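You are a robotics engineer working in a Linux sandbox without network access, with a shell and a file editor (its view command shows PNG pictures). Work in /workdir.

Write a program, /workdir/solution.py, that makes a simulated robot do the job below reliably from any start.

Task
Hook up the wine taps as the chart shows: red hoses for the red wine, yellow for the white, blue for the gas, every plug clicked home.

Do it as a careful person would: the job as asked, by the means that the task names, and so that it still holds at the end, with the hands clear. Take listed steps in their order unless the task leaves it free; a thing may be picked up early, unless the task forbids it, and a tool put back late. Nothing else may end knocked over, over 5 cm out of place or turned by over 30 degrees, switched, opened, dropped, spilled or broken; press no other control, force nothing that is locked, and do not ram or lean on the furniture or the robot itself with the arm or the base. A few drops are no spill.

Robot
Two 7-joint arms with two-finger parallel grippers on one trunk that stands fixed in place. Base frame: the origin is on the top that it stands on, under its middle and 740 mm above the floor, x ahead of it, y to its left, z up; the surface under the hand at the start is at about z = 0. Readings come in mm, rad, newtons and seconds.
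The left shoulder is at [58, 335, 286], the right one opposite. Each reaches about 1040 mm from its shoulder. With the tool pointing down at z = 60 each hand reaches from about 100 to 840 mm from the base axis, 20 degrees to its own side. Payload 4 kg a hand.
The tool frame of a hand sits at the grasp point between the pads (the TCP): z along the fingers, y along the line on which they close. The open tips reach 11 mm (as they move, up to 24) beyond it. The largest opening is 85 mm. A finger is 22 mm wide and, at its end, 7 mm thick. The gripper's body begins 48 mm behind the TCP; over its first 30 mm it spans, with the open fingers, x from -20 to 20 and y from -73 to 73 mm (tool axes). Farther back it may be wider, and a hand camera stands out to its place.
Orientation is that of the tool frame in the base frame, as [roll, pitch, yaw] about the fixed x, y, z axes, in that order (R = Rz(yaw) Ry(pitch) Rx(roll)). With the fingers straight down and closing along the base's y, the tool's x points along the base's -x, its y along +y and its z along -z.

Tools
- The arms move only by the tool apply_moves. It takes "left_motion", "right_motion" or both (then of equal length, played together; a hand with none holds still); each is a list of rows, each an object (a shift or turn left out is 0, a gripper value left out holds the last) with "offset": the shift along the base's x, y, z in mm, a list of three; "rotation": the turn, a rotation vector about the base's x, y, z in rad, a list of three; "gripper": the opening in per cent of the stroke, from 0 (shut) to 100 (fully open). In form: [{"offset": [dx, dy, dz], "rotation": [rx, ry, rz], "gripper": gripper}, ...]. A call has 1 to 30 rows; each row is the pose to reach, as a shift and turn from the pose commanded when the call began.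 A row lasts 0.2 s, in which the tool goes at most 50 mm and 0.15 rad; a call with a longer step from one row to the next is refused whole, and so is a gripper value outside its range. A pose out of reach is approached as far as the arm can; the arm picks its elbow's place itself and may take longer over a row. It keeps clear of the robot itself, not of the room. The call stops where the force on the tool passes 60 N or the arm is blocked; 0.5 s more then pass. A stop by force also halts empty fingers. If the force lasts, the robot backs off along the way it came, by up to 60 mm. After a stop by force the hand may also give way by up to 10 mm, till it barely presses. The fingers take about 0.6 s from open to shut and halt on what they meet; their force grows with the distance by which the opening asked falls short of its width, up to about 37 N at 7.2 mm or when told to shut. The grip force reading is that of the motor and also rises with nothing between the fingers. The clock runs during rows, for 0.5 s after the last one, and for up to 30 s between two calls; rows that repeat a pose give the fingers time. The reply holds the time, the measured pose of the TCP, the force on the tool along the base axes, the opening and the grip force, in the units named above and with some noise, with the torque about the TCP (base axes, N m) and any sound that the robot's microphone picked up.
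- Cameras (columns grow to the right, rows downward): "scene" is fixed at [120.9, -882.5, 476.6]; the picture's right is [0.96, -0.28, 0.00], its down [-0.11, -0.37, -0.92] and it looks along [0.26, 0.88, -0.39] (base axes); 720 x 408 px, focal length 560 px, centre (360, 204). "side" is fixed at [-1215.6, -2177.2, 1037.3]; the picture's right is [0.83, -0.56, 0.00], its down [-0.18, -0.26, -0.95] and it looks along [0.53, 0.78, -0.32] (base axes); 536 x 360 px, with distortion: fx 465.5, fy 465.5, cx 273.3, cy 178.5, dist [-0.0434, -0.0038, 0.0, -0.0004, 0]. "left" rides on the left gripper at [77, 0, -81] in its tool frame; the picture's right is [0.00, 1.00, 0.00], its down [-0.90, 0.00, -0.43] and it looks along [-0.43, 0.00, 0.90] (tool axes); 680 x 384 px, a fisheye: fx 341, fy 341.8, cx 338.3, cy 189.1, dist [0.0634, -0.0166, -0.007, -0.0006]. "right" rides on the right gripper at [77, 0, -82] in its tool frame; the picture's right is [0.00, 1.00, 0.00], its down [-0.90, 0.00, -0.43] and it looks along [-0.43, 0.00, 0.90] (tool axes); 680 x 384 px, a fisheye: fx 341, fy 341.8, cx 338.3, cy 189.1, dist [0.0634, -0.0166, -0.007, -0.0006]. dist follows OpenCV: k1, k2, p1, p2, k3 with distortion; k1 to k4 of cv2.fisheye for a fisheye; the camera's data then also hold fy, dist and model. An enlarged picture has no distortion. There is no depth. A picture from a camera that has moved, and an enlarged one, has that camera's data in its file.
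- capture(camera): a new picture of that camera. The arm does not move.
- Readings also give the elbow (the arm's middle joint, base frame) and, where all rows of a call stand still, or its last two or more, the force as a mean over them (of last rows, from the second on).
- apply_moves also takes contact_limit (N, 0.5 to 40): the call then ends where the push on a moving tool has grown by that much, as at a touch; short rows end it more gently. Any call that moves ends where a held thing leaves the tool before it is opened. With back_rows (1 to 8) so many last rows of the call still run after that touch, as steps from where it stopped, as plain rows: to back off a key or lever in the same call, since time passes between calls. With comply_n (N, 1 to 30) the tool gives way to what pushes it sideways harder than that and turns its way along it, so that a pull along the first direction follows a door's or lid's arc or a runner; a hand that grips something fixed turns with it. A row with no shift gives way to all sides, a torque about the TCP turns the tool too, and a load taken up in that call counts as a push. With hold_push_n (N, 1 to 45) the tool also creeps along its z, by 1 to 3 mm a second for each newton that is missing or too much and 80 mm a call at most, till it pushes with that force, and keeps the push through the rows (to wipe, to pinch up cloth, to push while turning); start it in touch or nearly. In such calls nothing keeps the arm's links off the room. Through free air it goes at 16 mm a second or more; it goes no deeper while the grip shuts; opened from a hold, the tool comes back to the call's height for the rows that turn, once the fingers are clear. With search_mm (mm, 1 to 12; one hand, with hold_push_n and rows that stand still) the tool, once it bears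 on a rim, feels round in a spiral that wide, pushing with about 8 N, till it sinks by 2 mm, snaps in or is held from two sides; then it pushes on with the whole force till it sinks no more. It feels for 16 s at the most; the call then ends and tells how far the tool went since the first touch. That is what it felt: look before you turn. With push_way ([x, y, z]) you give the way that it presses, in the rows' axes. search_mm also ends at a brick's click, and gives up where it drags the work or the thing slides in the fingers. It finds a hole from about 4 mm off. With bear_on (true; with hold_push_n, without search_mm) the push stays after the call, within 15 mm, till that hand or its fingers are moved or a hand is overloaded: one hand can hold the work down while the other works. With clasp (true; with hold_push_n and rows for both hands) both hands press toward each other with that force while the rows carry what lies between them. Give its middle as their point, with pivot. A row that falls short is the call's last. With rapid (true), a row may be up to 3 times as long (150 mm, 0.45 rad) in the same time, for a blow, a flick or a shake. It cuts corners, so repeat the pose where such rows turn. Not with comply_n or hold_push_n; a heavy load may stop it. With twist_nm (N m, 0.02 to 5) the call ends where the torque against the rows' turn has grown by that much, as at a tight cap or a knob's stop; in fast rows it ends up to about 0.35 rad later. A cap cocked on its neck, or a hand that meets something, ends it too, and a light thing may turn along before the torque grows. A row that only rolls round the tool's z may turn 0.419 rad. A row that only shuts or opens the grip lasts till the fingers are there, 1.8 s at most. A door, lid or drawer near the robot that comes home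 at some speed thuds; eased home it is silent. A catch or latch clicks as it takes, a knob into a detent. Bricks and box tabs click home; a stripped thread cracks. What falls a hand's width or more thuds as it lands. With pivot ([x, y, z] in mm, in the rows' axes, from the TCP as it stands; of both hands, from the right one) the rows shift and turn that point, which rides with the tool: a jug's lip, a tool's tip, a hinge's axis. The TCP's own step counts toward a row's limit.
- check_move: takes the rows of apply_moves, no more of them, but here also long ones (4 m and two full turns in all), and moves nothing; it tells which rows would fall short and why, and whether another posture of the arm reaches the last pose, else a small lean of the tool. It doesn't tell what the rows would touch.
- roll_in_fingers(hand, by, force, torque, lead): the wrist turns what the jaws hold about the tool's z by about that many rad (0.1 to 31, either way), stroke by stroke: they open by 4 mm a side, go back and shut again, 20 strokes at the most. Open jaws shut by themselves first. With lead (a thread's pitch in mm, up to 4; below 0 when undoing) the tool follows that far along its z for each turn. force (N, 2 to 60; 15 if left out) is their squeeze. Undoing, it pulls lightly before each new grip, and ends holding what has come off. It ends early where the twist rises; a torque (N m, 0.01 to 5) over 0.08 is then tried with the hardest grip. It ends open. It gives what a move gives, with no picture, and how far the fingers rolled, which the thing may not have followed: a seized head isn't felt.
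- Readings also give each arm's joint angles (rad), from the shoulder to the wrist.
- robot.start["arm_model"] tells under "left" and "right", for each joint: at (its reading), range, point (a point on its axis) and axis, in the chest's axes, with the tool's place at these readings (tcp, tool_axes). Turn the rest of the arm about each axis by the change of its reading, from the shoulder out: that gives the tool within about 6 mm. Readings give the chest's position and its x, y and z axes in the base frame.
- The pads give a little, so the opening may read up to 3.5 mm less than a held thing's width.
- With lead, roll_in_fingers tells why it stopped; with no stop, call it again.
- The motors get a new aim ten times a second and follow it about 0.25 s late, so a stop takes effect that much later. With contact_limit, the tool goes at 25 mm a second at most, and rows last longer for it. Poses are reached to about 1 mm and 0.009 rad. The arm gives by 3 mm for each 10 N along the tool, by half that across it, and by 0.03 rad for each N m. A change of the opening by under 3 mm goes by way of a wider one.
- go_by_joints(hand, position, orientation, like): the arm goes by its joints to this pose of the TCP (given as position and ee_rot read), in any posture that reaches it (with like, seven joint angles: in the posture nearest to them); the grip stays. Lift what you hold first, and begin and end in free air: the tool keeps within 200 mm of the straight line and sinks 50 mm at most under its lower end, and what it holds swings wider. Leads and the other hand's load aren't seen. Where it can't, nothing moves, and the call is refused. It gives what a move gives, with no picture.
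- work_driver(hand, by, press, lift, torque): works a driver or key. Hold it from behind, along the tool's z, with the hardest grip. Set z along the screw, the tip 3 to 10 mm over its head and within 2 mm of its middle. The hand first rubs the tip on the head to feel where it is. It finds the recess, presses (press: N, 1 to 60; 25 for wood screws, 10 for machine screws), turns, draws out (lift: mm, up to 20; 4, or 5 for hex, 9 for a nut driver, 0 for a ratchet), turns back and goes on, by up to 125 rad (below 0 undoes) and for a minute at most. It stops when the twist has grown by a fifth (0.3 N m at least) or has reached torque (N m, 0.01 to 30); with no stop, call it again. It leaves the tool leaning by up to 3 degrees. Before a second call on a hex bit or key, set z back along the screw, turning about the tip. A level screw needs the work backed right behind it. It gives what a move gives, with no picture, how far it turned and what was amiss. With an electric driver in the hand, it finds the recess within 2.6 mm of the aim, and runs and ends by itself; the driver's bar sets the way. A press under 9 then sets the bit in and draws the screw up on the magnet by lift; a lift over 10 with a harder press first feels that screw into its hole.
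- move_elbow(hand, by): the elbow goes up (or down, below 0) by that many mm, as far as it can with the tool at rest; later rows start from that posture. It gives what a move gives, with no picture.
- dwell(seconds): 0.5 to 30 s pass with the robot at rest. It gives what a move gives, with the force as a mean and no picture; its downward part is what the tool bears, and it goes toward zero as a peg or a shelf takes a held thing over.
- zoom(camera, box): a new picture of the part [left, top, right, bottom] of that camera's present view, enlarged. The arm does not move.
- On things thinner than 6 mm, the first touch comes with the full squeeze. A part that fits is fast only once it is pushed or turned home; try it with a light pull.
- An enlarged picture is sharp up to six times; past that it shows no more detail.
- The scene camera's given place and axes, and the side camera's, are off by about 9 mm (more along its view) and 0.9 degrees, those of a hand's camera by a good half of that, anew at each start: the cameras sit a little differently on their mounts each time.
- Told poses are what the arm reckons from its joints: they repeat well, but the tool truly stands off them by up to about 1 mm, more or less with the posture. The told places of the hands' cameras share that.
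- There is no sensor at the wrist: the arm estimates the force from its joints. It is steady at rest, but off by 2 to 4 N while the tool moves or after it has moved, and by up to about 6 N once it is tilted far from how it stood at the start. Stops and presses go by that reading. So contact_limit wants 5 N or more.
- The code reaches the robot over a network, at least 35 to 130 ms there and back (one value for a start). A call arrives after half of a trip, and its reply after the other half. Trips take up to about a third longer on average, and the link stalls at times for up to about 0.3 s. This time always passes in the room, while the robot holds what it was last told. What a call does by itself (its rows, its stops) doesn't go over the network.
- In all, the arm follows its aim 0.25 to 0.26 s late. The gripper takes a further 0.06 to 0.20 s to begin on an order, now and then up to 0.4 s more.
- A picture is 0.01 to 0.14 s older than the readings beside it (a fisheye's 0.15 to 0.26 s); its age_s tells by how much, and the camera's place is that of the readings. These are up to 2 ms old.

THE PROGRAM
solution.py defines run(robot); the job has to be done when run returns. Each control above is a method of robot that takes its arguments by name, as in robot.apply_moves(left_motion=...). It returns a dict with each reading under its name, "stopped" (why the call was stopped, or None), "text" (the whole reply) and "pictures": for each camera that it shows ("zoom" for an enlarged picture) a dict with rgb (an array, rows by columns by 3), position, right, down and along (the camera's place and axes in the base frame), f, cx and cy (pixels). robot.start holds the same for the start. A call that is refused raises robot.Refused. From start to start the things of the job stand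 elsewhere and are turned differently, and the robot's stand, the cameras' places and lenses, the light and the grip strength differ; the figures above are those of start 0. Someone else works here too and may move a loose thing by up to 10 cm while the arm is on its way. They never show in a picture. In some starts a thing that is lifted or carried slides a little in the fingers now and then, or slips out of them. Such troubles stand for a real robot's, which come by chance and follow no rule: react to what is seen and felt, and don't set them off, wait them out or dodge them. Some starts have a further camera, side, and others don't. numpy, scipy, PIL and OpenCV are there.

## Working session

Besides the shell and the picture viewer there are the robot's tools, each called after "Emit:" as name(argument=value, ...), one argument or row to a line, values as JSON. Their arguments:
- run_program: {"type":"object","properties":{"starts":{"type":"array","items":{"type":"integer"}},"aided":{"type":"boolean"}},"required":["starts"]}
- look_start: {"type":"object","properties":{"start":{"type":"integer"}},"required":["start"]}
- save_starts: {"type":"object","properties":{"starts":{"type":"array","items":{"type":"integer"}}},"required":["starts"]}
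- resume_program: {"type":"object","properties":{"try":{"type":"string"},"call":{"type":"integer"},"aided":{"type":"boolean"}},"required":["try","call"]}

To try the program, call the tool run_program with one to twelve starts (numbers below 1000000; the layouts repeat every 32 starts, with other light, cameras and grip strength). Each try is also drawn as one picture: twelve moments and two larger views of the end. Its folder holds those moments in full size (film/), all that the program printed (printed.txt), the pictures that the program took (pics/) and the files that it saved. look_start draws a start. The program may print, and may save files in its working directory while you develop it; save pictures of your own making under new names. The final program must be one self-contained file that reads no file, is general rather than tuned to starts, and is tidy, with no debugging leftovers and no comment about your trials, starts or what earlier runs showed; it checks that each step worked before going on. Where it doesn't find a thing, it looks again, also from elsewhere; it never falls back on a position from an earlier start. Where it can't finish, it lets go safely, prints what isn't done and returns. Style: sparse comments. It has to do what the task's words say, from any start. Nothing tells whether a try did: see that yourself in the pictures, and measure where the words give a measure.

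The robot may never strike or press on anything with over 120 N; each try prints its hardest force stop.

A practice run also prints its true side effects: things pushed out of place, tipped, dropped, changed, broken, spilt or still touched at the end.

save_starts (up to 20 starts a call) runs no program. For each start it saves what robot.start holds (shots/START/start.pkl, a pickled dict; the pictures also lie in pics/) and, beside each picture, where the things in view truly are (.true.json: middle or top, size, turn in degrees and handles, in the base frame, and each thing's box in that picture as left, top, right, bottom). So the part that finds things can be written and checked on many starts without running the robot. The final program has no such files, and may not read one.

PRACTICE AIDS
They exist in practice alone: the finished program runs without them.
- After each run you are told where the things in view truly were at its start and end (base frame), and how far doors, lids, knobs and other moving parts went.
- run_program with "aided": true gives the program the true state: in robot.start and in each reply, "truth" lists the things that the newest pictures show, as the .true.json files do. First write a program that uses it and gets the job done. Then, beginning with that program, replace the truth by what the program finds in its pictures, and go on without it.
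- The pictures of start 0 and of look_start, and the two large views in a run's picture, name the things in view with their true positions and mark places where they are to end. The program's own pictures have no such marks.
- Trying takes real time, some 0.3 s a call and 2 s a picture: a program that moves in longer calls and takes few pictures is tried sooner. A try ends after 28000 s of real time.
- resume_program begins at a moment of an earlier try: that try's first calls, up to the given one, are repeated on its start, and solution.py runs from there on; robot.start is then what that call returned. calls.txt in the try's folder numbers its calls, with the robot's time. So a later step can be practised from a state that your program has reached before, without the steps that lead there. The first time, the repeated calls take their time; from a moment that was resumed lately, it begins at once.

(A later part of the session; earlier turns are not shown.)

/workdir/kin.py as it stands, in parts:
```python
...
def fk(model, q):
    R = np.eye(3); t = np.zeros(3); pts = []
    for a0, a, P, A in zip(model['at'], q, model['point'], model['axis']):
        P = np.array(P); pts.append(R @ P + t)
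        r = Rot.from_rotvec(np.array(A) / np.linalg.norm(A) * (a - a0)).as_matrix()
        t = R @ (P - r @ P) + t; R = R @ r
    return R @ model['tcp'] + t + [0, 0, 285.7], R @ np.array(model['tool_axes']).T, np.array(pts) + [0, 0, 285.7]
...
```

View /workdir/tmp/v.png

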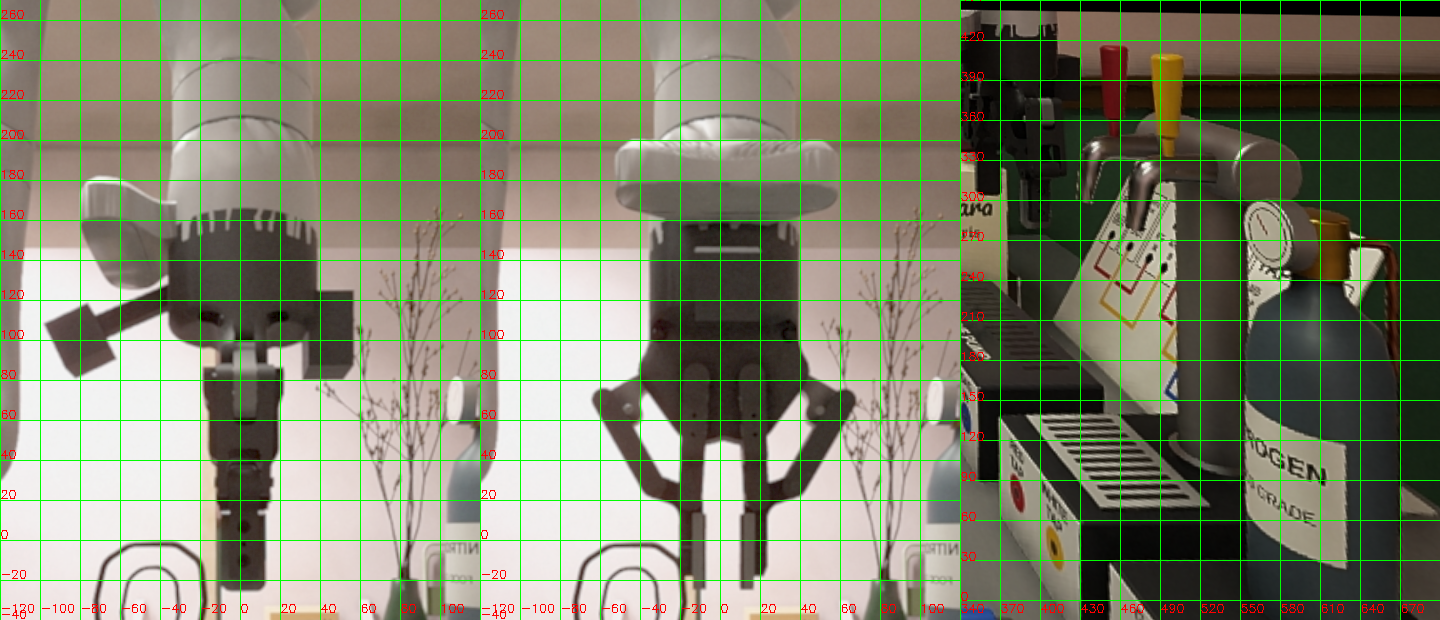

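```bash
mkdir -p /workdir/src; cd /workdir/src; cat > a_head.py <<'E'
"""Hook up the wine taps: read the chart, then pick up each plug and click it into its socket."""
import itertools
from dataclasses import dataclass

import cv2
import numpy as np
from scipy import ndimage
from scipy.optimize import least_squares
from scipy.spatial.transform import Rotation as Rot

# Lengths are in mm, headings and tilts in degrees.
COLOURS = ('red', 'yellow', 'blue')
SIDE = {'left': 1, 'right': -1}
UP = np.array([0.0, 0.0, 1.0])

SOCKET_Z, RING_R = 45.0, 13.5
BODY_R, BODY_HALF = 8.4, 13.4
NOSE, TAIL = 26.5, 23.5  # from the middle of a plug's body to its tip and to its hose
HOSE_LENGTH = {'red': 380.0, 'yellow': 380.0, 'blue': 440.0}

UPPER_ARM, FOREARM, WRIST = 420.8, 314.3, 309.5
FINGER_HALF, FINGER_REACH, STROKE = 11.0, 23.5, 85.0


class Setback(Exception):
    """A step did not work out; the caller looks again and tries anew."""


@dataclass(eq=False)
class Socket:
    colour: str
    centre: np.ndarray
    yaw: float = 0.0
    on_box: bool = False
    partner: 'Socket' = None
    filled: bool = False

    @property
    def axis(self):
        return heading(self.yaw)


@dataclass(eq=False)
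class Plug:
    colour: str
    centre: np.ndarray
    yaw: float
    pitch: float = 0.0
    score: float = 0.0

    @property
    def axis(self):
        return heading(self.yaw, self.pitch)

    def at(self, along, across=0.0):
        return (self.centre + np.multiply.outer(along, self.axis)
                + np.multiply.outer(across, heading(self.yaw + 90)))

E
cat > b_geom.py <<'E'

# ---------------------------------------------------------------- geometry and reach

def heading(yaw, pitch=0.0):
    a, b = np.radians([yaw, pitch])
    return np.array([np.cos(a) * np.cos(b), np.sin(a) * np.cos(b), np.sin(b)])


def wrapped(degrees):
    return (degrees + 180) % 360 - 180


def turn(axis, degrees):
    c, s = np.cos(np.radians(degrees)), np.sin(np.radians(degrees))
    i, j = (axis + 1) % 3, (axis + 2) % 3
    R = np.eye(3)
    R[i, i], R[i, j], R[j, i], R[j, j] = c, -s, s, c
    return R


def tool(yaw=0.0, tilt=0.0, roll=0.0):
    """Fingers down, then swung forward by tilt and rolled about the heading."""
    return turn(2, yaw) @ turn(0, roll) @ turn(1, 180 - tilt)


def pose(x, y, z, yaw=0.0, tilt=0.0, roll=0.0):
    return np.array([x, y, z], float), tool(yaw, tilt, roll)


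def shifted(where, by):
    return where[0] + by, where[1]


def route(poses, step, swing=6.5):
    """The poses after the first, filled in with short straight steps."""
    out = []
    for (p0, R0), (p1, R1) in zip(poses, poses[1:]):
        w = cv2.Rodrigues(R1 @ R0.T)[0].ravel()
        n = int(np.ceil(max(np.linalg.norm(p1 - p0) / step, np.degrees(np.linalg.norm(w)) / swing, 1)))
        out += [(p0 + (p1 - p0) * k / n, cv2.Rodrigues(w * k / n)[0] @ R0) for k in range(1, n + 1)]
    return out


def posture(hand, where, swivel=0.0):
    """Joint angles for a tool pose, with the elbow swivelled from straight up."""
    side, (p, R) = SIDE[hand], where
    w = p - WRIST * R[:, 2] - [60.0, 330.0 * side, 285.7]
    bend = np.arccos(np.clip((w @ w - UPPER_ARM**2 - FOREARM**2) / (2 * UPPER_ARM * FOREARM), -1, 1))
    rise = np.arctan2(FOREARM * np.sin(bend), UPPER_ARM + FOREARM * np.cos(bend))
    azimuth, dip = np.degrees([np.arctan2(w[1], w[0]), np.arctan2(np.hypot(w[0], w[1]), w[2])])
    upper = turn(2, azimuth) @ turn(1, dip) @ turn(2, swivel) @ turn(1, -np.degrees(rise))
    lean = 1.0 if upper[2, 0] <= 0 else -1.0
    q1 = np.arctan2(lean * upper[1, 2], lean * upper[0, 2])
    q2 = lean * np.arccos(np.clip(upper[2, 2], -1, 1))
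    q3 = np.arctan2(lean * upper[2, 1], -lean * upper[2, 0])
    M = (upper @ turn(1, np.degrees(bend))).T @ R
    q5, q6, q7 = np.arctan2(M[1, 2], M[0, 2]), np.arccos(np.clip(M[2, 2], -1, 1)), np.arctan2(-M[2, 1], M[2, 0])
    return np.array([-side * q1, q2, side * q3, bend, side * q5, q6, side * q7])


def strain(hand, poses, swivel=0.0):
    """How near a path comes to the joints' limits: 0 is easy, infinite is out of reach."""
    q = np.array([posture(hand, w, swivel) for w in poses[:1] + route(poses, 60, 12)])
    margin = min((2.47 - q[:, 3].max()) * 1.5, q[:, 3].min() - 0.3, q[:, 5].min() - 0.17,
                 1.98 - q[:, 5].max(), 2.9 - np.abs(q[:, [4, 6]]).max())
    if margin <= 0 or (len(q) > 1 and np.abs(np.diff(q[:, 6])).max() > 2):
        return np.inf
    return max(0.0, 1 - margin / 0.35) ** 2


def hand_outline(opening):
    """Points on the outside of a hand, its camera and its wrist, in the tool frame."""
    blocks = [((-FINGER_HALF, FINGER_HALF), opening / 2 + 7, (FINGER_REACH, FINGER_REACH)),
              ((-FINGER_HALF, FINGER_HALF), opening / 2 + 13, (17, -14)),
              ((-15, 15), opening / 2 + 34, (-18, -30)), ((-20, 20), 72, (-55, -80)),
              ((-54, -30), 16, (-80, -124)), ((65, 98), 20, (-78, -118)), ((40, 80), 55, (-125, -180))]
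    points = [(x, y, z) for xs, half, zs in blocks for x in xs for y in (-half, 0, half) for z in zs]
    points += [(r * np.cos(a), r * np.sin(a), z) for r, z in ((38, -97), (38, -170), (45, -240), (55, -320))
               for a in np.arange(8) * np.pi / 4]
    return np.array(points, float)

E
cat > c_arms.py <<'E'

# ---------------------------------------------------------------- arms

class Arms:
    """Moves to absolute poses and takes pictures with the hands' cameras."""

    def __init__(self, robot):
        self.robot = robot
        self.readings = dict(robot.start)
        self.aim = {hand: self.pose(hand) for hand in SIDE}
        self.mount = {hand: np.zeros(6) for hand in SIDE}
        self.heard = []
        self.still = False

    def call(self, name, **arguments):
        try:
            reply = getattr(self.robot, name)(**arguments)
        except self.robot.Refused as refusal:
            raise Setback(f'{name} was refused: {refusal}') from None
        if name != 'check_move':
            self.readings.update(reply)
            self.heard += [line for line in reply['text'].splitlines() if line.startswith('heard')]
        return reply

    def pose(self, hand):
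        return (np.array(self.readings[hand + '_position'], float),
                Rot.from_euler('xyz', self.readings[hand + '_ee_rot']).as_matrix())

    def width(self, hand):
        return self.readings[hand + '_grip_width']

    def rows(self, hand, poses):
        p0, R0 = self.aim[hand]
        return [{'offset': (p - p0).tolist(), 'rotation': Rot.from_matrix(R @ R0.T).as_rotvec().tolist()}
                for p, R in poses]

    def play(self, hand, rows, **options):
        self.still = False
        return self.call('apply_moves', **{hand + '_motion': rows}, **options)

    def try_move(self, hand, *poses, step=40.0, opening=None, **options):
        """Go through the poses; returns why the hand did not get there, or None."""
        path = route([self.aim[hand], *poses], step)
        for k in range(0, len(path), 24):
            part = path[k:k + 24]
            rows = self.rows(hand, part)
            if opening is not None:
                rows[0]['gripper'] = min(100.0, 100 * opening / STROKE)
            stopped = self.play(hand, rows, **options)['stopped']
            if stopped or np.linalg.norm(self.pose(hand)[0] - part[-1][0]) > 8:
                self.aim[hand] = self.pose(hand)
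                return stopped or 'the arm fell short'
            self.aim[hand] = part[-1]
        return None

    def move(self, hand, *poses, **options):
        stopped = self.try_move(hand, *poses, **options)
        if stopped:
            raise Setback(stopped)

    def settle(self, hand, where, within=0.6):
        """Go to a pose and trim away what the readings say is left over."""
        self.move(hand, where, step=15)
        for _ in range(3):
            error = where[0] - self.pose(hand)[0]
            if np.linalg.norm(error) < within:
                break
            self.move(hand, shifted(self.aim[hand], 0.8 * error))

    def can_follow(self, hand, poses):
        reply = self.call('check_move', **{hand + '_motion': self.rows(hand, poses)})
        return 'fall short' not in reply['text']

    def swing_to(self, hand, where, swivel=0.0):
        self.still = False
        reply = self.call('go_by_joints', hand=hand, position=where[0].tolist(),
                          orientation=Rot.from_matrix(where[1]).as_euler('xyz').tolist(),
                          like=posture(hand, where, swivel).tolist())
        arrived = not reply['stopped'] and np.linalg.norm(self.pose(hand)[0] - where[0]) < 8
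        self.aim[hand] = where if arrived else self.pose(hand)
        if not arrived:
            raise Setback(reply['stopped'] or 'the arm fell short')

    def grip(self, hand, opening):
        self.play(hand, [{'gripper': min(100.0, 100 * opening / STROKE)}])
        return self.width(hand)

    def look(self, hand, at=None, span=None):
        """A picture of the hand's camera, or an enlargement span mm wide around a point."""
        if not self.still:
            self.call('dwell', seconds=0.5)
            self.still = True
        if at is None:
            return View(self.call('capture', camera=hand)['pictures'][hand], self.mount[hand])
        view = self.view_from(hand, self.pose(hand))
        size = np.array(view.rgb.shape[1::-1])
        half = np.clip(view.f[0] * span / np.linalg.norm(at - view.p) / 2, 55, size[1] / 2)
        middle = np.clip(view.project(at), half, size - half)
        box = [int(round(v)) for v in (*(middle - half), *(middle + half))]
        return View(self.call('zoom', camera=hand, box=box)['pictures']['zoom'], self.mount[hand])

    def view_from(self, hand, where):
        """The hand's camera as it would stand at a tool pose; only its geometry holds."""
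        start = self.robot.start
        picture = dict(start['pictures'][hand])
        R = where[1] @ Rot.from_euler('xyz', start[hand + '_ee_rot']).as_matrix().T
        picture['position'] = where[0] + R @ (np.array(picture['position']) - start[hand + '_position'])
        for axis in ('right', 'down', 'along'):
            picture[axis] = R @ np.array(picture[axis])
        return View(picture, self.mount[hand])

E
cat > d_view.py <<'E'

# ---------------------------------------------------------------- pictures

class View:
    """A picture with its camera; mount corrects the camera's told place and axes."""

    def __init__(self, picture, mount):
        self.rgb = np.asarray(picture['rgb'])
        self.f = np.array([picture['f'], picture.get('fy', picture['f'])], float)
        self.c = np.array([picture['cx'], picture['cy']], float) - 0.5
        self.k = np.array(picture['dist'], float) if picture.get('model') == 'fisheye' else None
        self.told_p = np.array(picture['position'], float)
        self.told_R = np.column_stack([picture['right'], picture['down'], picture['along']]).astype(float)
        self.remount(mount)

    def remount(self, mount):
        self.p = self.told_p + self.told_R @ mount[:3]
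        self.R = self.told_R @ cv2.Rodrigues(np.radians(mount[3:]))[0]

    def bent(self, angle):
        return angle * (1 + angle**2 * np.polyval(self.k[::-1], angle**2))

    def project(self, points):
        q = (np.asarray(points, float) - self.p) @ self.R
        if self.k is None:
            return q[..., :2] / np.maximum(q[..., 2:], 1.0) * self.f + self.c
        r = np.maximum(np.hypot(q[..., 0], q[..., 1]), 1e-9)
        angle = np.arctan2(r, q[..., 2])
        return q[..., :2] * (np.where(angle < 1.25, self.bent(angle), 9) / r)[..., None] * self.f + self.c

    def ray(self, pixels):
        xy = (np.asarray(pixels, float) - self.c) / self.f
        if self.k is not None:
            r = np.maximum(np.hypot(xy[..., 0], xy[..., 1]), 1e-9)
            angles = np.linspace(0, 1.25, 2000)
            xy = xy * (np.tan(np.interp(r, self.bent(angles), angles)) / r)[..., None]
        return np.concatenate([xy, np.ones_like(xy[..., :1])], -1) @ self.R.T

    def hit(self, pixels, point, normal=UP):
        d = self.ray(pixels)
        return self.p + d * (((point - self.p) @ normal) / (d @ normal))[..., None]

    def pick(self, pixels, image=None):
        pixels = np.asarray(pixels, np.float32)
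        return cv2.remap(self.rgb if image is None else image, pixels[..., 0], pixels[..., 1], cv2.INTER_LINEAR)

    def sample(self, points):
        return self.pick(self.project(points))


def tint(rgb, colour):
    r, g, b = np.moveaxis(np.asarray(rgb, np.float32), -1, 0)
    if colour == 'red':
        return r - np.maximum(g, b) - np.abs(g - b)
    if colour == 'yellow':
        return np.minimum(r, 1.25 * g) - b - 2 * np.maximum(g - r, 0)
    return b - r - np.maximum(g - b, 0)


def painted(rgb, colour, strict=1.0):
    share = {'red': 0.38, 'yellow': 0.52, 'blue': 0.30}[colour] * strict
    return tint(rgb, colour) > share * np.asarray(rgb).max(-1) + 5


def falling_edge(profiles):
    """Where each column of profiles drops most, to a fraction of a row, and how steeply."""
    drop = -np.gradient(ndimage.gaussian_filter1d(profiles, 2.5, axis=0, mode='nearest'), axis=0)
    peak = np.clip(drop.argmax(0), 5, len(drop) - 6)
    near = np.arange(-5, 6)[:, None]
    weight = np.maximum(drop[peak + near, np.arange(drop.shape[1])], 1e-6) ** 2
    return peak + (weight * near).sum(0) / weight.sum(0), drop.max(0)

E
cat > e_sockets.py <<'E'

# ---------------------------------------------------------------- sockets and chart

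def circle(radius, count, yaw=0.0):
    a = np.arange(count) * 2 * np.pi / count
    return np.multiply.outer(radius, np.outer(np.cos(a), heading(yaw + 90)) + np.outer(np.sin(a), UP))


def spot_rings(view, xs, ys):
    """Empty sockets: coloured rings round a dark hole, sought at the sockets' height."""
    x, y = np.meshgrid(xs, ys, indexing='ij')
    grid = np.dstack([x, y, np.full_like(x, SOCKET_Z)])
    hole = view.sample(grid)
    inner = np.array([view.sample(grid + d) for d in circle(9.3, 10)])
    outer = np.array([view.sample(grid + d) for d in circle(18.0, 10)])
    dark = hole.max(-1) < 0.65 * inner.max(-1).mean(0)
    found = []
    for colour in COLOURS:
        ring = tint(inner, colour)
        step = np.minimum(np.sort(ring - tint(outer, colour), 0)[2], np.sort(ring, 0)[2] - tint(hole, colour))
        score = step / (np.abs(ring.mean(0)) + 15) * dark * (painted(inner, colour).sum(0) >= 8)
        score = ndimage.gaussian_filter(np.maximum(score, 0), 0.7)
        peaks = (score > 0.12) & (score == ndimage.maximum_filter(score, 15))
        found += [Socket(colour, centre) for centre in grid[peaks]]
    return found


def fit_ring(view, socket, free_yaw=False):
    """Fit the ring's outer edge; returns the socket so found and the share of the edge that fits."""
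    radii = np.arange(8.0, 20.0, 0.1)
    centre, yaw = socket.centre, socket.yaw
    for _ in range(3):
        row, _ = falling_edge(tint(view.sample(centre + circle(radii, 90, yaw)), socket.colour))
        pixels = view.project(centre + (radii[0] + 0.1 * row)[:, None] * circle(1.0, 90, yaw))

        def misfit(v):
            middle = np.array([v[0], v[1], SOCKET_Z])
            edge = view.hit(pixels, middle, heading(v[3]))
            return np.append(np.linalg.norm(edge - middle, axis=1) - v[2],
                             (v[3] - socket.yaw) * (0.01 if free_yaw else 3.0))

        fit = least_squares(misfit, [*centre[:2], RING_R, yaw], loss='cauchy', f_scale=0.25)
        centre, yaw = np.array([*fit.x[:2], SOCKET_Z]), fit.x[3]
    share = (np.abs(fit.fun[:-1]) < 0.6).mean() if abs(fit.x[2] - RING_R) < 1.8 else 0.0
    return Socket(socket.colour, centre, yaw), share


def sight_rings(view):
    spots = spot_rings(view, np.arange(280.0, 540.0, 2), view.p[1] + np.arange(-300, 300, 1.5))
    fits = [fit_ring(view, spot) for spot in spots]
    return [(view, ring.colour, view.project(ring.centre)) for ring, share in fits if share > 0.8]


def adjust(sightings):
    """Solve for the camera's mount and the sockets' places from many sightings of their rings."""
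    sockets, index = [], []
    for view, colour, pixel in sightings:
        centre = view.hit(pixel, SOCKET_Z * UP)
        same = [k for k, s in enumerate(sockets) if s.colour == colour and np.linalg.norm(s.centre - centre) < 45]
        if not same:
            sockets.append(Socket(colour, centre))
        index.append(same[0] if same else len(sockets) - 1)
    views = {view for view, _, _ in sightings}

    def misfit(v):
        for view in views:
            view.remount(v[:6])
        places = np.column_stack([v[6:].reshape(-1, 2), np.full(len(sockets), SOCKET_Z)])
        errors = [view.project(places[k]) - pixel for (view, _, pixel), k in zip(sightings, index)]
        return np.concatenate([*errors, v[:3] * 0.03, v[3:6] * 0.5])

    guess = np.concatenate([np.zeros(6), *(s.centre[:2] for s in sockets)])
    fit = least_squares(misfit, guess, loss='soft_l1', f_scale=0.6)
    error = np.median(np.abs(misfit(fit.x)[:-6]))
    for socket, place in zip(sockets, fit.x[6:].reshape(-1, 2)):
        socket.centre = np.array([*place, SOCKET_Z])
    return fit.x[:6], sorted(sockets, key=lambda s: -s.centre[1]), error

E
cat > harness.py <<'E'


# ======== development harness
_run = run
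def run(robot):
    import sys, json, time, traceback, pickle
    out = sys.stdout
    sys.stdout = open('log.txt', 'w', buffering=1)
    np.set_printoptions(precision=1, suppress=True, linewidth=200)
    calls = open('calls_full.txt', 'w', buffering=1)
    class Spy:
        start = robot.start; Refused = robot.Refused; n = 0; clock = 0
        def __getattr__(self, name):
            def f(**kw):
                Spy.n += 1
                try: r = getattr(robot, name)(**kw)
                except robot.Refused as e:
                    print(f'  [{Spy.n}] REFUSED {name} {e}'); raise
                h = kw.get('hand') or kw.get('camera') or ('left' if 'left_motion' in kw else 'right' if 'right_motion' in kw else None)
                Spy.clock = r.get('clock', Spy.clock)
                notes = [l for l in r['text'].split('\n') if not l.startswith(('left_', 'right_', 'chest', 'clock', 'left joints', 'right joints', 'head', 'taken', 'every row')) and 'f, cx and cy' not in l]
                s = f'[{Spy.n}] t={Spy.clock} {name} {h} ' + ' '.join(f'{k}={v}' for k, v in kw.items() if k in ('contact_limit', 'hold_push_n', 'search_mm', 'box'))
                if h and h + '_position' in r:
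                    s += f" p={r[h+'_position']} rpy={r[h+'_ee_rot']} F={r[h+'_contact_force']} w={r[h+'_grip_width']} g={r[h+'_grasp_force']} q={r[h+'_joint angles']}"
                calls.write(s + ' ' + ' | '.join(notes) + '\n')
                if notes: print(f'  [{Spy.n}] t={Spy.clock}', name, ' | '.join(n[:130] for n in notes))
                if r.get('pictures'):
                    pic = list(r['pictures'].values())[0]
                    job = JOB[0] if JOB else None
                    cv2.imwrite(f'p{Spy.n:04d}.png', pic['rgb'][:, :, ::-1])
                    pickle.dump(dict(pic={k: v for k, v in pic.items() if k != 'rgb'}, hand=h, truth=r.get('truth'), tag=sys._getframe(3).f_code.co_name,
                                     mount=job.arms.mount[h].copy(), pose=job.arms.pose(h), width=job.arms.width(h),
                                     sockets=[(s.colour, s.centre, s.yaw, s.filled) for s in job.sockets]), open(f'p{Spy.n:04d}.pkl', 'wb'))
                    Spy.truth = r.get('truth')
                return r
            return f
    JOB = []
    init = Job.__init__
    def spy_init(self, *a): init(self, *a); JOB.append(self)
    Job.__init__ = spy_init
    globals()['SPY'] = Spy
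    t0 = time.time(); c0 = time.process_time()
    try:
        _run(Spy())
    except Exception:
        traceback.print_exc(file=sys.stdout); traceback.print_exc(file=out)
    print('END real', round(time.time() - t0), 'cpu', round(time.process_time() - c0), 'calls', Spy.n, 'clock', Spy.clock)
    sys.stdout = out
    lines = open('log.txt').read().split('\n')
    print('\n'.join(l[:150] for l in lines if l.startswith(('Done', 'Not done', 'END'))))
def dbg(*a):
    print(f'  [{SPY.n}]', *a)
E
cat > x_survey.py <<'E'

class Job:
    def __init__(self, robot):
        self.arms = Arms(robot); self.sockets = []
def park_pose(hand):
    p, R = pose(380, 330 * SIDE[hand], 650, 0, 45)
    return p, R @ turn(2, -50 * SIDE[hand])
def run(robot):
    job = Job(robot); a = job.arms
    for h in SIDE:
        p, R = a.pose(h); a.move(h, (np.array([290, p[1], 430.]), R))
    for h in SIDE: a.swing_to(h, park_pose(h)); print(posture(h, park_pose(h)))
    h = 'right'; seen = []
    a.swing_to(h, pose(260, -200, 300, 0, 10))
    for y in (-200, 0, 220):
        a.move(h, pose(260, y, 300, 0, 10)); seen += sight_rings(a.look(h))
    m, S, e = adjust(seen); print(m, e, [(s.colour[0], s.centre) for s in S])
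    x, y, _ = np.median([s.centre for s in S], axis=0); y = S[4].centre[1]
    a.move(h, pose(x - 110, y, 380, 0, 35)); a.look(h); a.look(h, np.array([x + 220, y, 180]), 460)
    for w in (pose(x - 105, y, 160, 0, 25), pose(x - 95, y - 25, 130, 30, 20), pose(x - 95, y + 60, 130, -30, 20), pose(x - 50, y, 130), pose(x - 115, y, 110, 0, 40)):
        print(strain(h, [a.aim[h], w]))
        a.move(h, w); seen += sight_rings(a.look(h))
    m, S, e = adjust(seen); print(m, e, [(s.colour[0], s.centre) for s in S])
    a.mount[h] = m; job.sockets = S
    a.move(h, pose(x - 100, y, 280))
    for yy in (200, 0, -200):
        w = pose(x - 105, y + yy, 290, 0, -15); print(strain(h, [a.aim[h], w]))
        if not a.try_move(h, w): a.look(h)
E
cd /workdir; cat src/[a-e]_*.py src/x_survey.py src/harness.py > solution.py; python3 - <<'E'
import pickle,numpy as np
exec(open('solution.py').read())
from kin import fk
np.set_printoptions(precision=2,suppress=True)
m=pickle.load(open('shots/0/start.pkl','rb'))['arm_model']
for h in SIDE:
    for w,sw in((park_pose(h),0),(pose(340,400*SIDE[h],30,20*SIDE[h]),20),(pose(340,400*SIDE[h],300,20*SIDE[h]),-20),(pose(260,-200,300,0,10),0)):
        q=posture(h,w,sw); P,R,pts=fk(m[h],q); print(h,q,P-w[0],Rot.from_matrix(R@w[1].T).as_rotvec(),pts[3],strain(h,[w],sw))
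# wall
for i,uv in((12,[(70,330),(20,190)]),(1,[(10,330),(120,120)])):
    v=View(pickle.load(open(f'shots/{i}/start.pkl','rb'))['pictures']['scene'],np.zeros(6))
    print(i,v.hit(np.array([(171/1.25,208/1.25),(731/1.25,258/1.25)]) if i==12 else np.array([(105/1.25,417/1.25),(788/1.25,496/1.25)]),0*UP), v.hit(np.array([(215/1.25,500/1.25)]) if i==1 else np.array([(270/1.25,60/1.25)]),-740*UP))
E
```

```text
left [ 0.   -0.36 -0.    1.29  0.    1.43  2.27] [-0.03 -1.23  0.13] [-0. -0.  0.] [-89.49 335.34 679.05] 0.0
left [ 0.21  0.62  0.61  2.37 -0.99  0.42 -2.23] [ 6.45  0.12 -4.24] [ 0. -0. -0.] [304.92 285.25 625.02] 0.3280767576999233
left [ 1.35 -0.24  1.34  1.91  0.24  1.3   2.71] [ 11.31 -10.07   2.91] [-0. -0.  0.] [ 49.93 422.49 696.26] 0.19925742743402025
left [1.3  0.6  0.   1.06 0.17 1.43 1.82] [-1.17 -0.37  0.09] [-0. -0.  0.] [128.12 103.21 633.59] 0.0
right [-0.   -0.36  0.    1.29 -0.    1.43  2.27] [0.06 1.33 0.14] [ 0. -0. -0.] [ -89.53 -335.35  679.1 ] 0.0
right [-0.7   0.62 -0.61  2.37  0.99  0.42  2.03] [-5.58  3.12  4.28] [-0. -0. -0.] [ 242.12 -490.96  629.33] 0.3280767576999233
right [-1.84 -0.24 -1.34  1.91 -0.24  1.3  -2.91] [-5.02 14.23 -2.94] [-0. -0. -0.] [  78.06 -226.55  693.42] inf
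right [ 0.73 -0.25  0.    2.11  0.13  1.16  2.37] [-0.86  1.06 -0.05] [ 0. -0. -0.] [ -15.78 -404.52  692.95] 0.0
12 [[ 802.73  469.67    0.  ]
 [ -85.27 -731.54    0.  ]] [[1666.17   79.01 -740.  ]]
1 [[ -78.75  617.24    0.  ]
 [ -91.2  -549.77    0.  ]] [[-269.17  731.3  -740.  ]]
```

```bash
cd /workdir; python3 - <<'E'
import pickle,numpy as np
exec(open('solution.py').read())
ims=[]
for i in (1,8,12,15,9,6):
    v=View(pickle.load(open(f'shots/{i}/start.pkl','rb'))['pictures']['scene'],np.zeros(6))
    row=[]
    for z in (0,-740):
        x,y=np.meshgrid(np.arange(1000,-600,-4.),np.arange(1100,100,-4.),indexing='ij')
        im=v.sample(np.dstack([x,y,0*x+z])); im=(255*(im/255)**.5).astype(np.uint8)
        for k in range(0,250,25): cv2.line(im,(k,385),(k,399),(0,255,0),1); cv2.putText(im,str((1100-4*k)//100),(k+2,397),0,.35,(255,255,0))
        cv2.putText(im,str(i),(5,20),0,.7,(0,255,255),2)
        row.append(im)
    ims.append(np.vstack(row))
cv2.imwrite('tmp/v.png',np.hstack(ims)[:,:,::-1])
E
```

```text
(no output)
```

View /workdir/tmp/v.png

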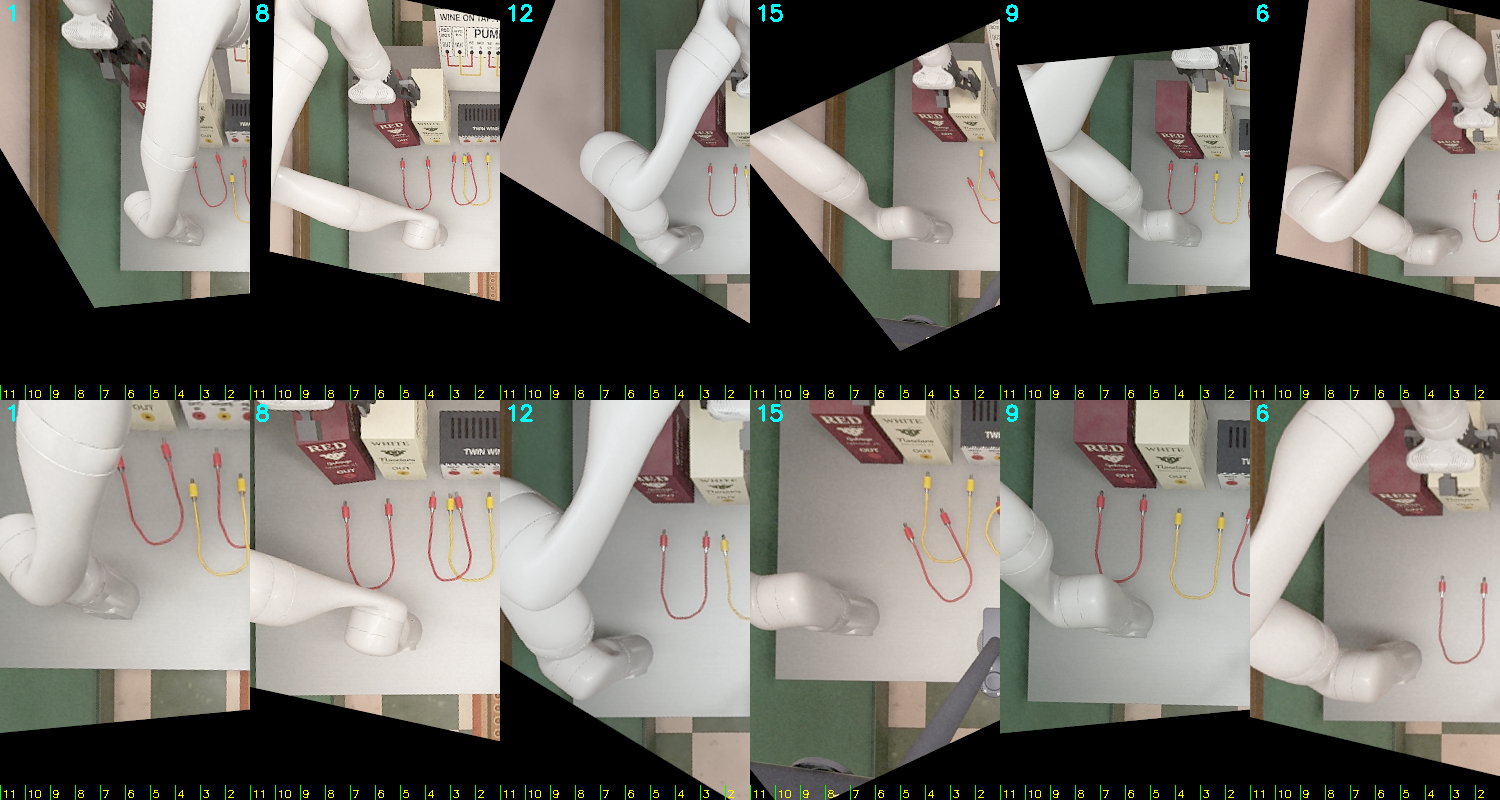

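```bash
cd /workdir && ls && ls src && wc -l src/* && cat src/a_head.py src/b_geom.py
```

```text
cam.py
exp1.py
exp2.py
exp3.py
exp4.py
kin.py
lib0.py
pics
rings.py
runs
shots
solution.py
src
start0
tmp
a_head.py
b_geom.py
c_arms.py
d_view.py
e_sockets.py
harness.py
x_survey.py
   58 src/a_head.py
   81 src/b_geom.py
  111 src/c_arms.py
   72 src/d_view.py
   78 src/e_sockets.py
   52 src/harness.py
   28 src/x_survey.py
  480 total
"""Hook up the wine taps: read the chart, then pick up each plug and click it into its socket."""
import itertools
from dataclasses import dataclass

import cv2
import numpy as np
from scipy import ndimage
from scipy.optimize import least_squares
from scipy.spatial.transform import Rotation as Rot

# Lengths are in mm, headings and tilts in degrees.
COLOURS = ('red', 'yellow', 'blue')
SIDE = {'left': 1, 'right': -1}
UP = np.array([0.0, 0.0, 1.0])

SOCKET_Z, RING_R = 45.0, 13.5
BODY_R, BODY_HALF = 8.4, 13.4
NOSE, TAIL = 26.5, 23.5  # from the middle of a plug's body to its tip and to its hose
HOSE_LENGTH = {'red': 380.0, 'yellow': 380.0, 'blue': 440.0}

UPPER_ARM, FOREARM, WRIST = 420.8, 314.3, 309.5
FINGER_HALF, FINGER_REACH, STROKE = 11.0, 23.5, 85.0


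class Setback(Exception):
    """A step did not work out; the caller looks again and tries anew."""


@dataclass(eq=False)
class Socket:
    colour: str
    centre: np.ndarray
    yaw: float = 0.0
    on_box: bool = False
    partner: 'Socket' = None
    filled: bool = False

    @property
    def axis(self):
        return heading(self.yaw)


@dataclass(eq=False)
class Plug:
    colour: str
    centre: np.ndarray
    yaw: float
    pitch: float = 0.0
    score: float = 0.0

    @property
    def axis(self):
        return heading(self.yaw, self.pitch)

    def at(self, along, across=0.0):
        return (self.centre + np.multiply.outer(along, self.axis)
                + np.multiply.outer(across, heading(self.yaw + 90)))


# ---------------------------------------------------------------- geometry and reach

def heading(yaw, pitch=0.0):
    a, b = np.radians([yaw, pitch])
    return np.array([np.cos(a) * np.cos(b), np.sin(a) * np.cos(b), np.sin(b)])


def wrapped(degrees):
    return (degrees + 180) % 360 - 180


def turn(axis, degrees):
    c, s = np.cos(np.radians(degrees)), np.sin(np.radians(degrees))
    i, j = (axis + 1) % 3, (axis + 2) % 3
    R = np.eye(3)
    R[i, i], R[i, j], R[j, i], R[j, j] = c, -s, s, c
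    return R


def tool(yaw=0.0, tilt=0.0, roll=0.0):
    """Fingers down, then swung forward by tilt and rolled about the heading."""
    return turn(2, yaw) @ turn(0, roll) @ turn(1, 180 - tilt)


def pose(x, y, z, yaw=0.0, tilt=0.0, roll=0.0):
    return np.array([x, y, z], float), tool(yaw, tilt, roll)


def shifted(where, by):
    return where[0] + by, where[1]


def route(poses, step, swing=6.5):
    """The poses after the first, filled in with short straight steps."""
    out = []
    for (p0, R0), (p1, R1) in zip(poses, poses[1:]):
        w = cv2.Rodrigues(R1 @ R0.T)[0].ravel()
        n = int(np.ceil(max(np.linalg.norm(p1 - p0) / step, np.degrees(np.linalg.norm(w)) / swing, 1)))
        out += [(p0 + (p1 - p0) * k / n, cv2.Rodrigues(w * k / n)[0] @ R0) for k in range(1, n + 1)]
    return out


def posture(hand, where, swivel=0.0):
    """Joint angles for a tool pose, with the elbow swivelled from straight up."""
    side, (p, R) = SIDE[hand], where
    w = p - WRIST * R[:, 2] - [60.0, 330.0 * side, 285.7]
    bend = np.arccos(np.clip((w @ w - UPPER_ARM**2 - FOREARM**2) / (2 * UPPER_ARM * FOREARM), -1, 1))
    rise = np.arctan2(FOREARM * np.sin(bend), UPPER_ARM + FOREARM * np.cos(bend))
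    azimuth, dip = np.degrees([np.arctan2(w[1], w[0]), np.arctan2(np.hypot(w[0], w[1]), w[2])])
    upper = turn(2, azimuth) @ turn(1, dip) @ turn(2, swivel) @ turn(1, -np.degrees(rise))
    lean = 1.0 if upper[2, 0] <= 0 else -1.0
    q1 = np.arctan2(lean * upper[1, 2], lean * upper[0, 2])
    q2 = lean * np.arccos(np.clip(upper[2, 2], -1, 1))
    q3 = np.arctan2(lean * upper[2, 1], -lean * upper[2, 0])
    M = (upper @ turn(1, np.degrees(bend))).T @ R
    q5, q6, q7 = np.arctan2(M[1, 2], M[0, 2]), np.arccos(np.clip(M[2, 2], -1, 1)), np.arctan2(-M[2, 1], M[2, 0])
    return np.array([-side * q1, q2, side * q3, bend, side * q5, q6, side * q7])


def strain(hand, poses, swivel=0.0):
    """How near a path comes to the joints' limits: 0 is easy, infinite is out of reach."""
    q = np.array([posture(hand, w, swivel) for w in poses[:1] + route(poses, 60, 12)])
    margin = min((2.47 - q[:, 3].max()) * 1.5, q[:, 3].min() - 0.3, q[:, 5].min() - 0.17,
                 1.98 - q[:, 5].max(), 2.9 - np.abs(q[:, [4, 6]]).max())
    if margin <= 0 or (len(q) > 1 and np.abs(np.diff(q[:, 6])).max() > 2):
        return np.inf
    return max(0.0, 1 - margin / 0.35) ** 2


def hand_outline(opening):
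    """Points on the outside of a hand, its camera and its wrist, in the tool frame."""
    blocks = [((-FINGER_HALF, FINGER_HALF), opening / 2 + 7, (FINGER_REACH, FINGER_REACH)),
              ((-FINGER_HALF, FINGER_HALF), opening / 2 + 13, (17, -14)),
              ((-15, 15), opening / 2 + 34, (-18, -30)), ((-20, 20), 72, (-55, -80)),
              ((-54, -30), 16, (-80, -124)), ((65, 98), 20, (-78, -118)), ((40, 80), 55, (-125, -180))]
    points = [(x, y, z) for xs, half, zs in blocks for x in xs for y in (-half, 0, half) for z in zs]
    points += [(r * np.cos(a), r * np.sin(a), z) for r, z in ((38, -97), (38, -170), (45, -240), (55, -320))
               for a in np.arange(8) * np.pi / 4]
    return np.array(points, float)
```

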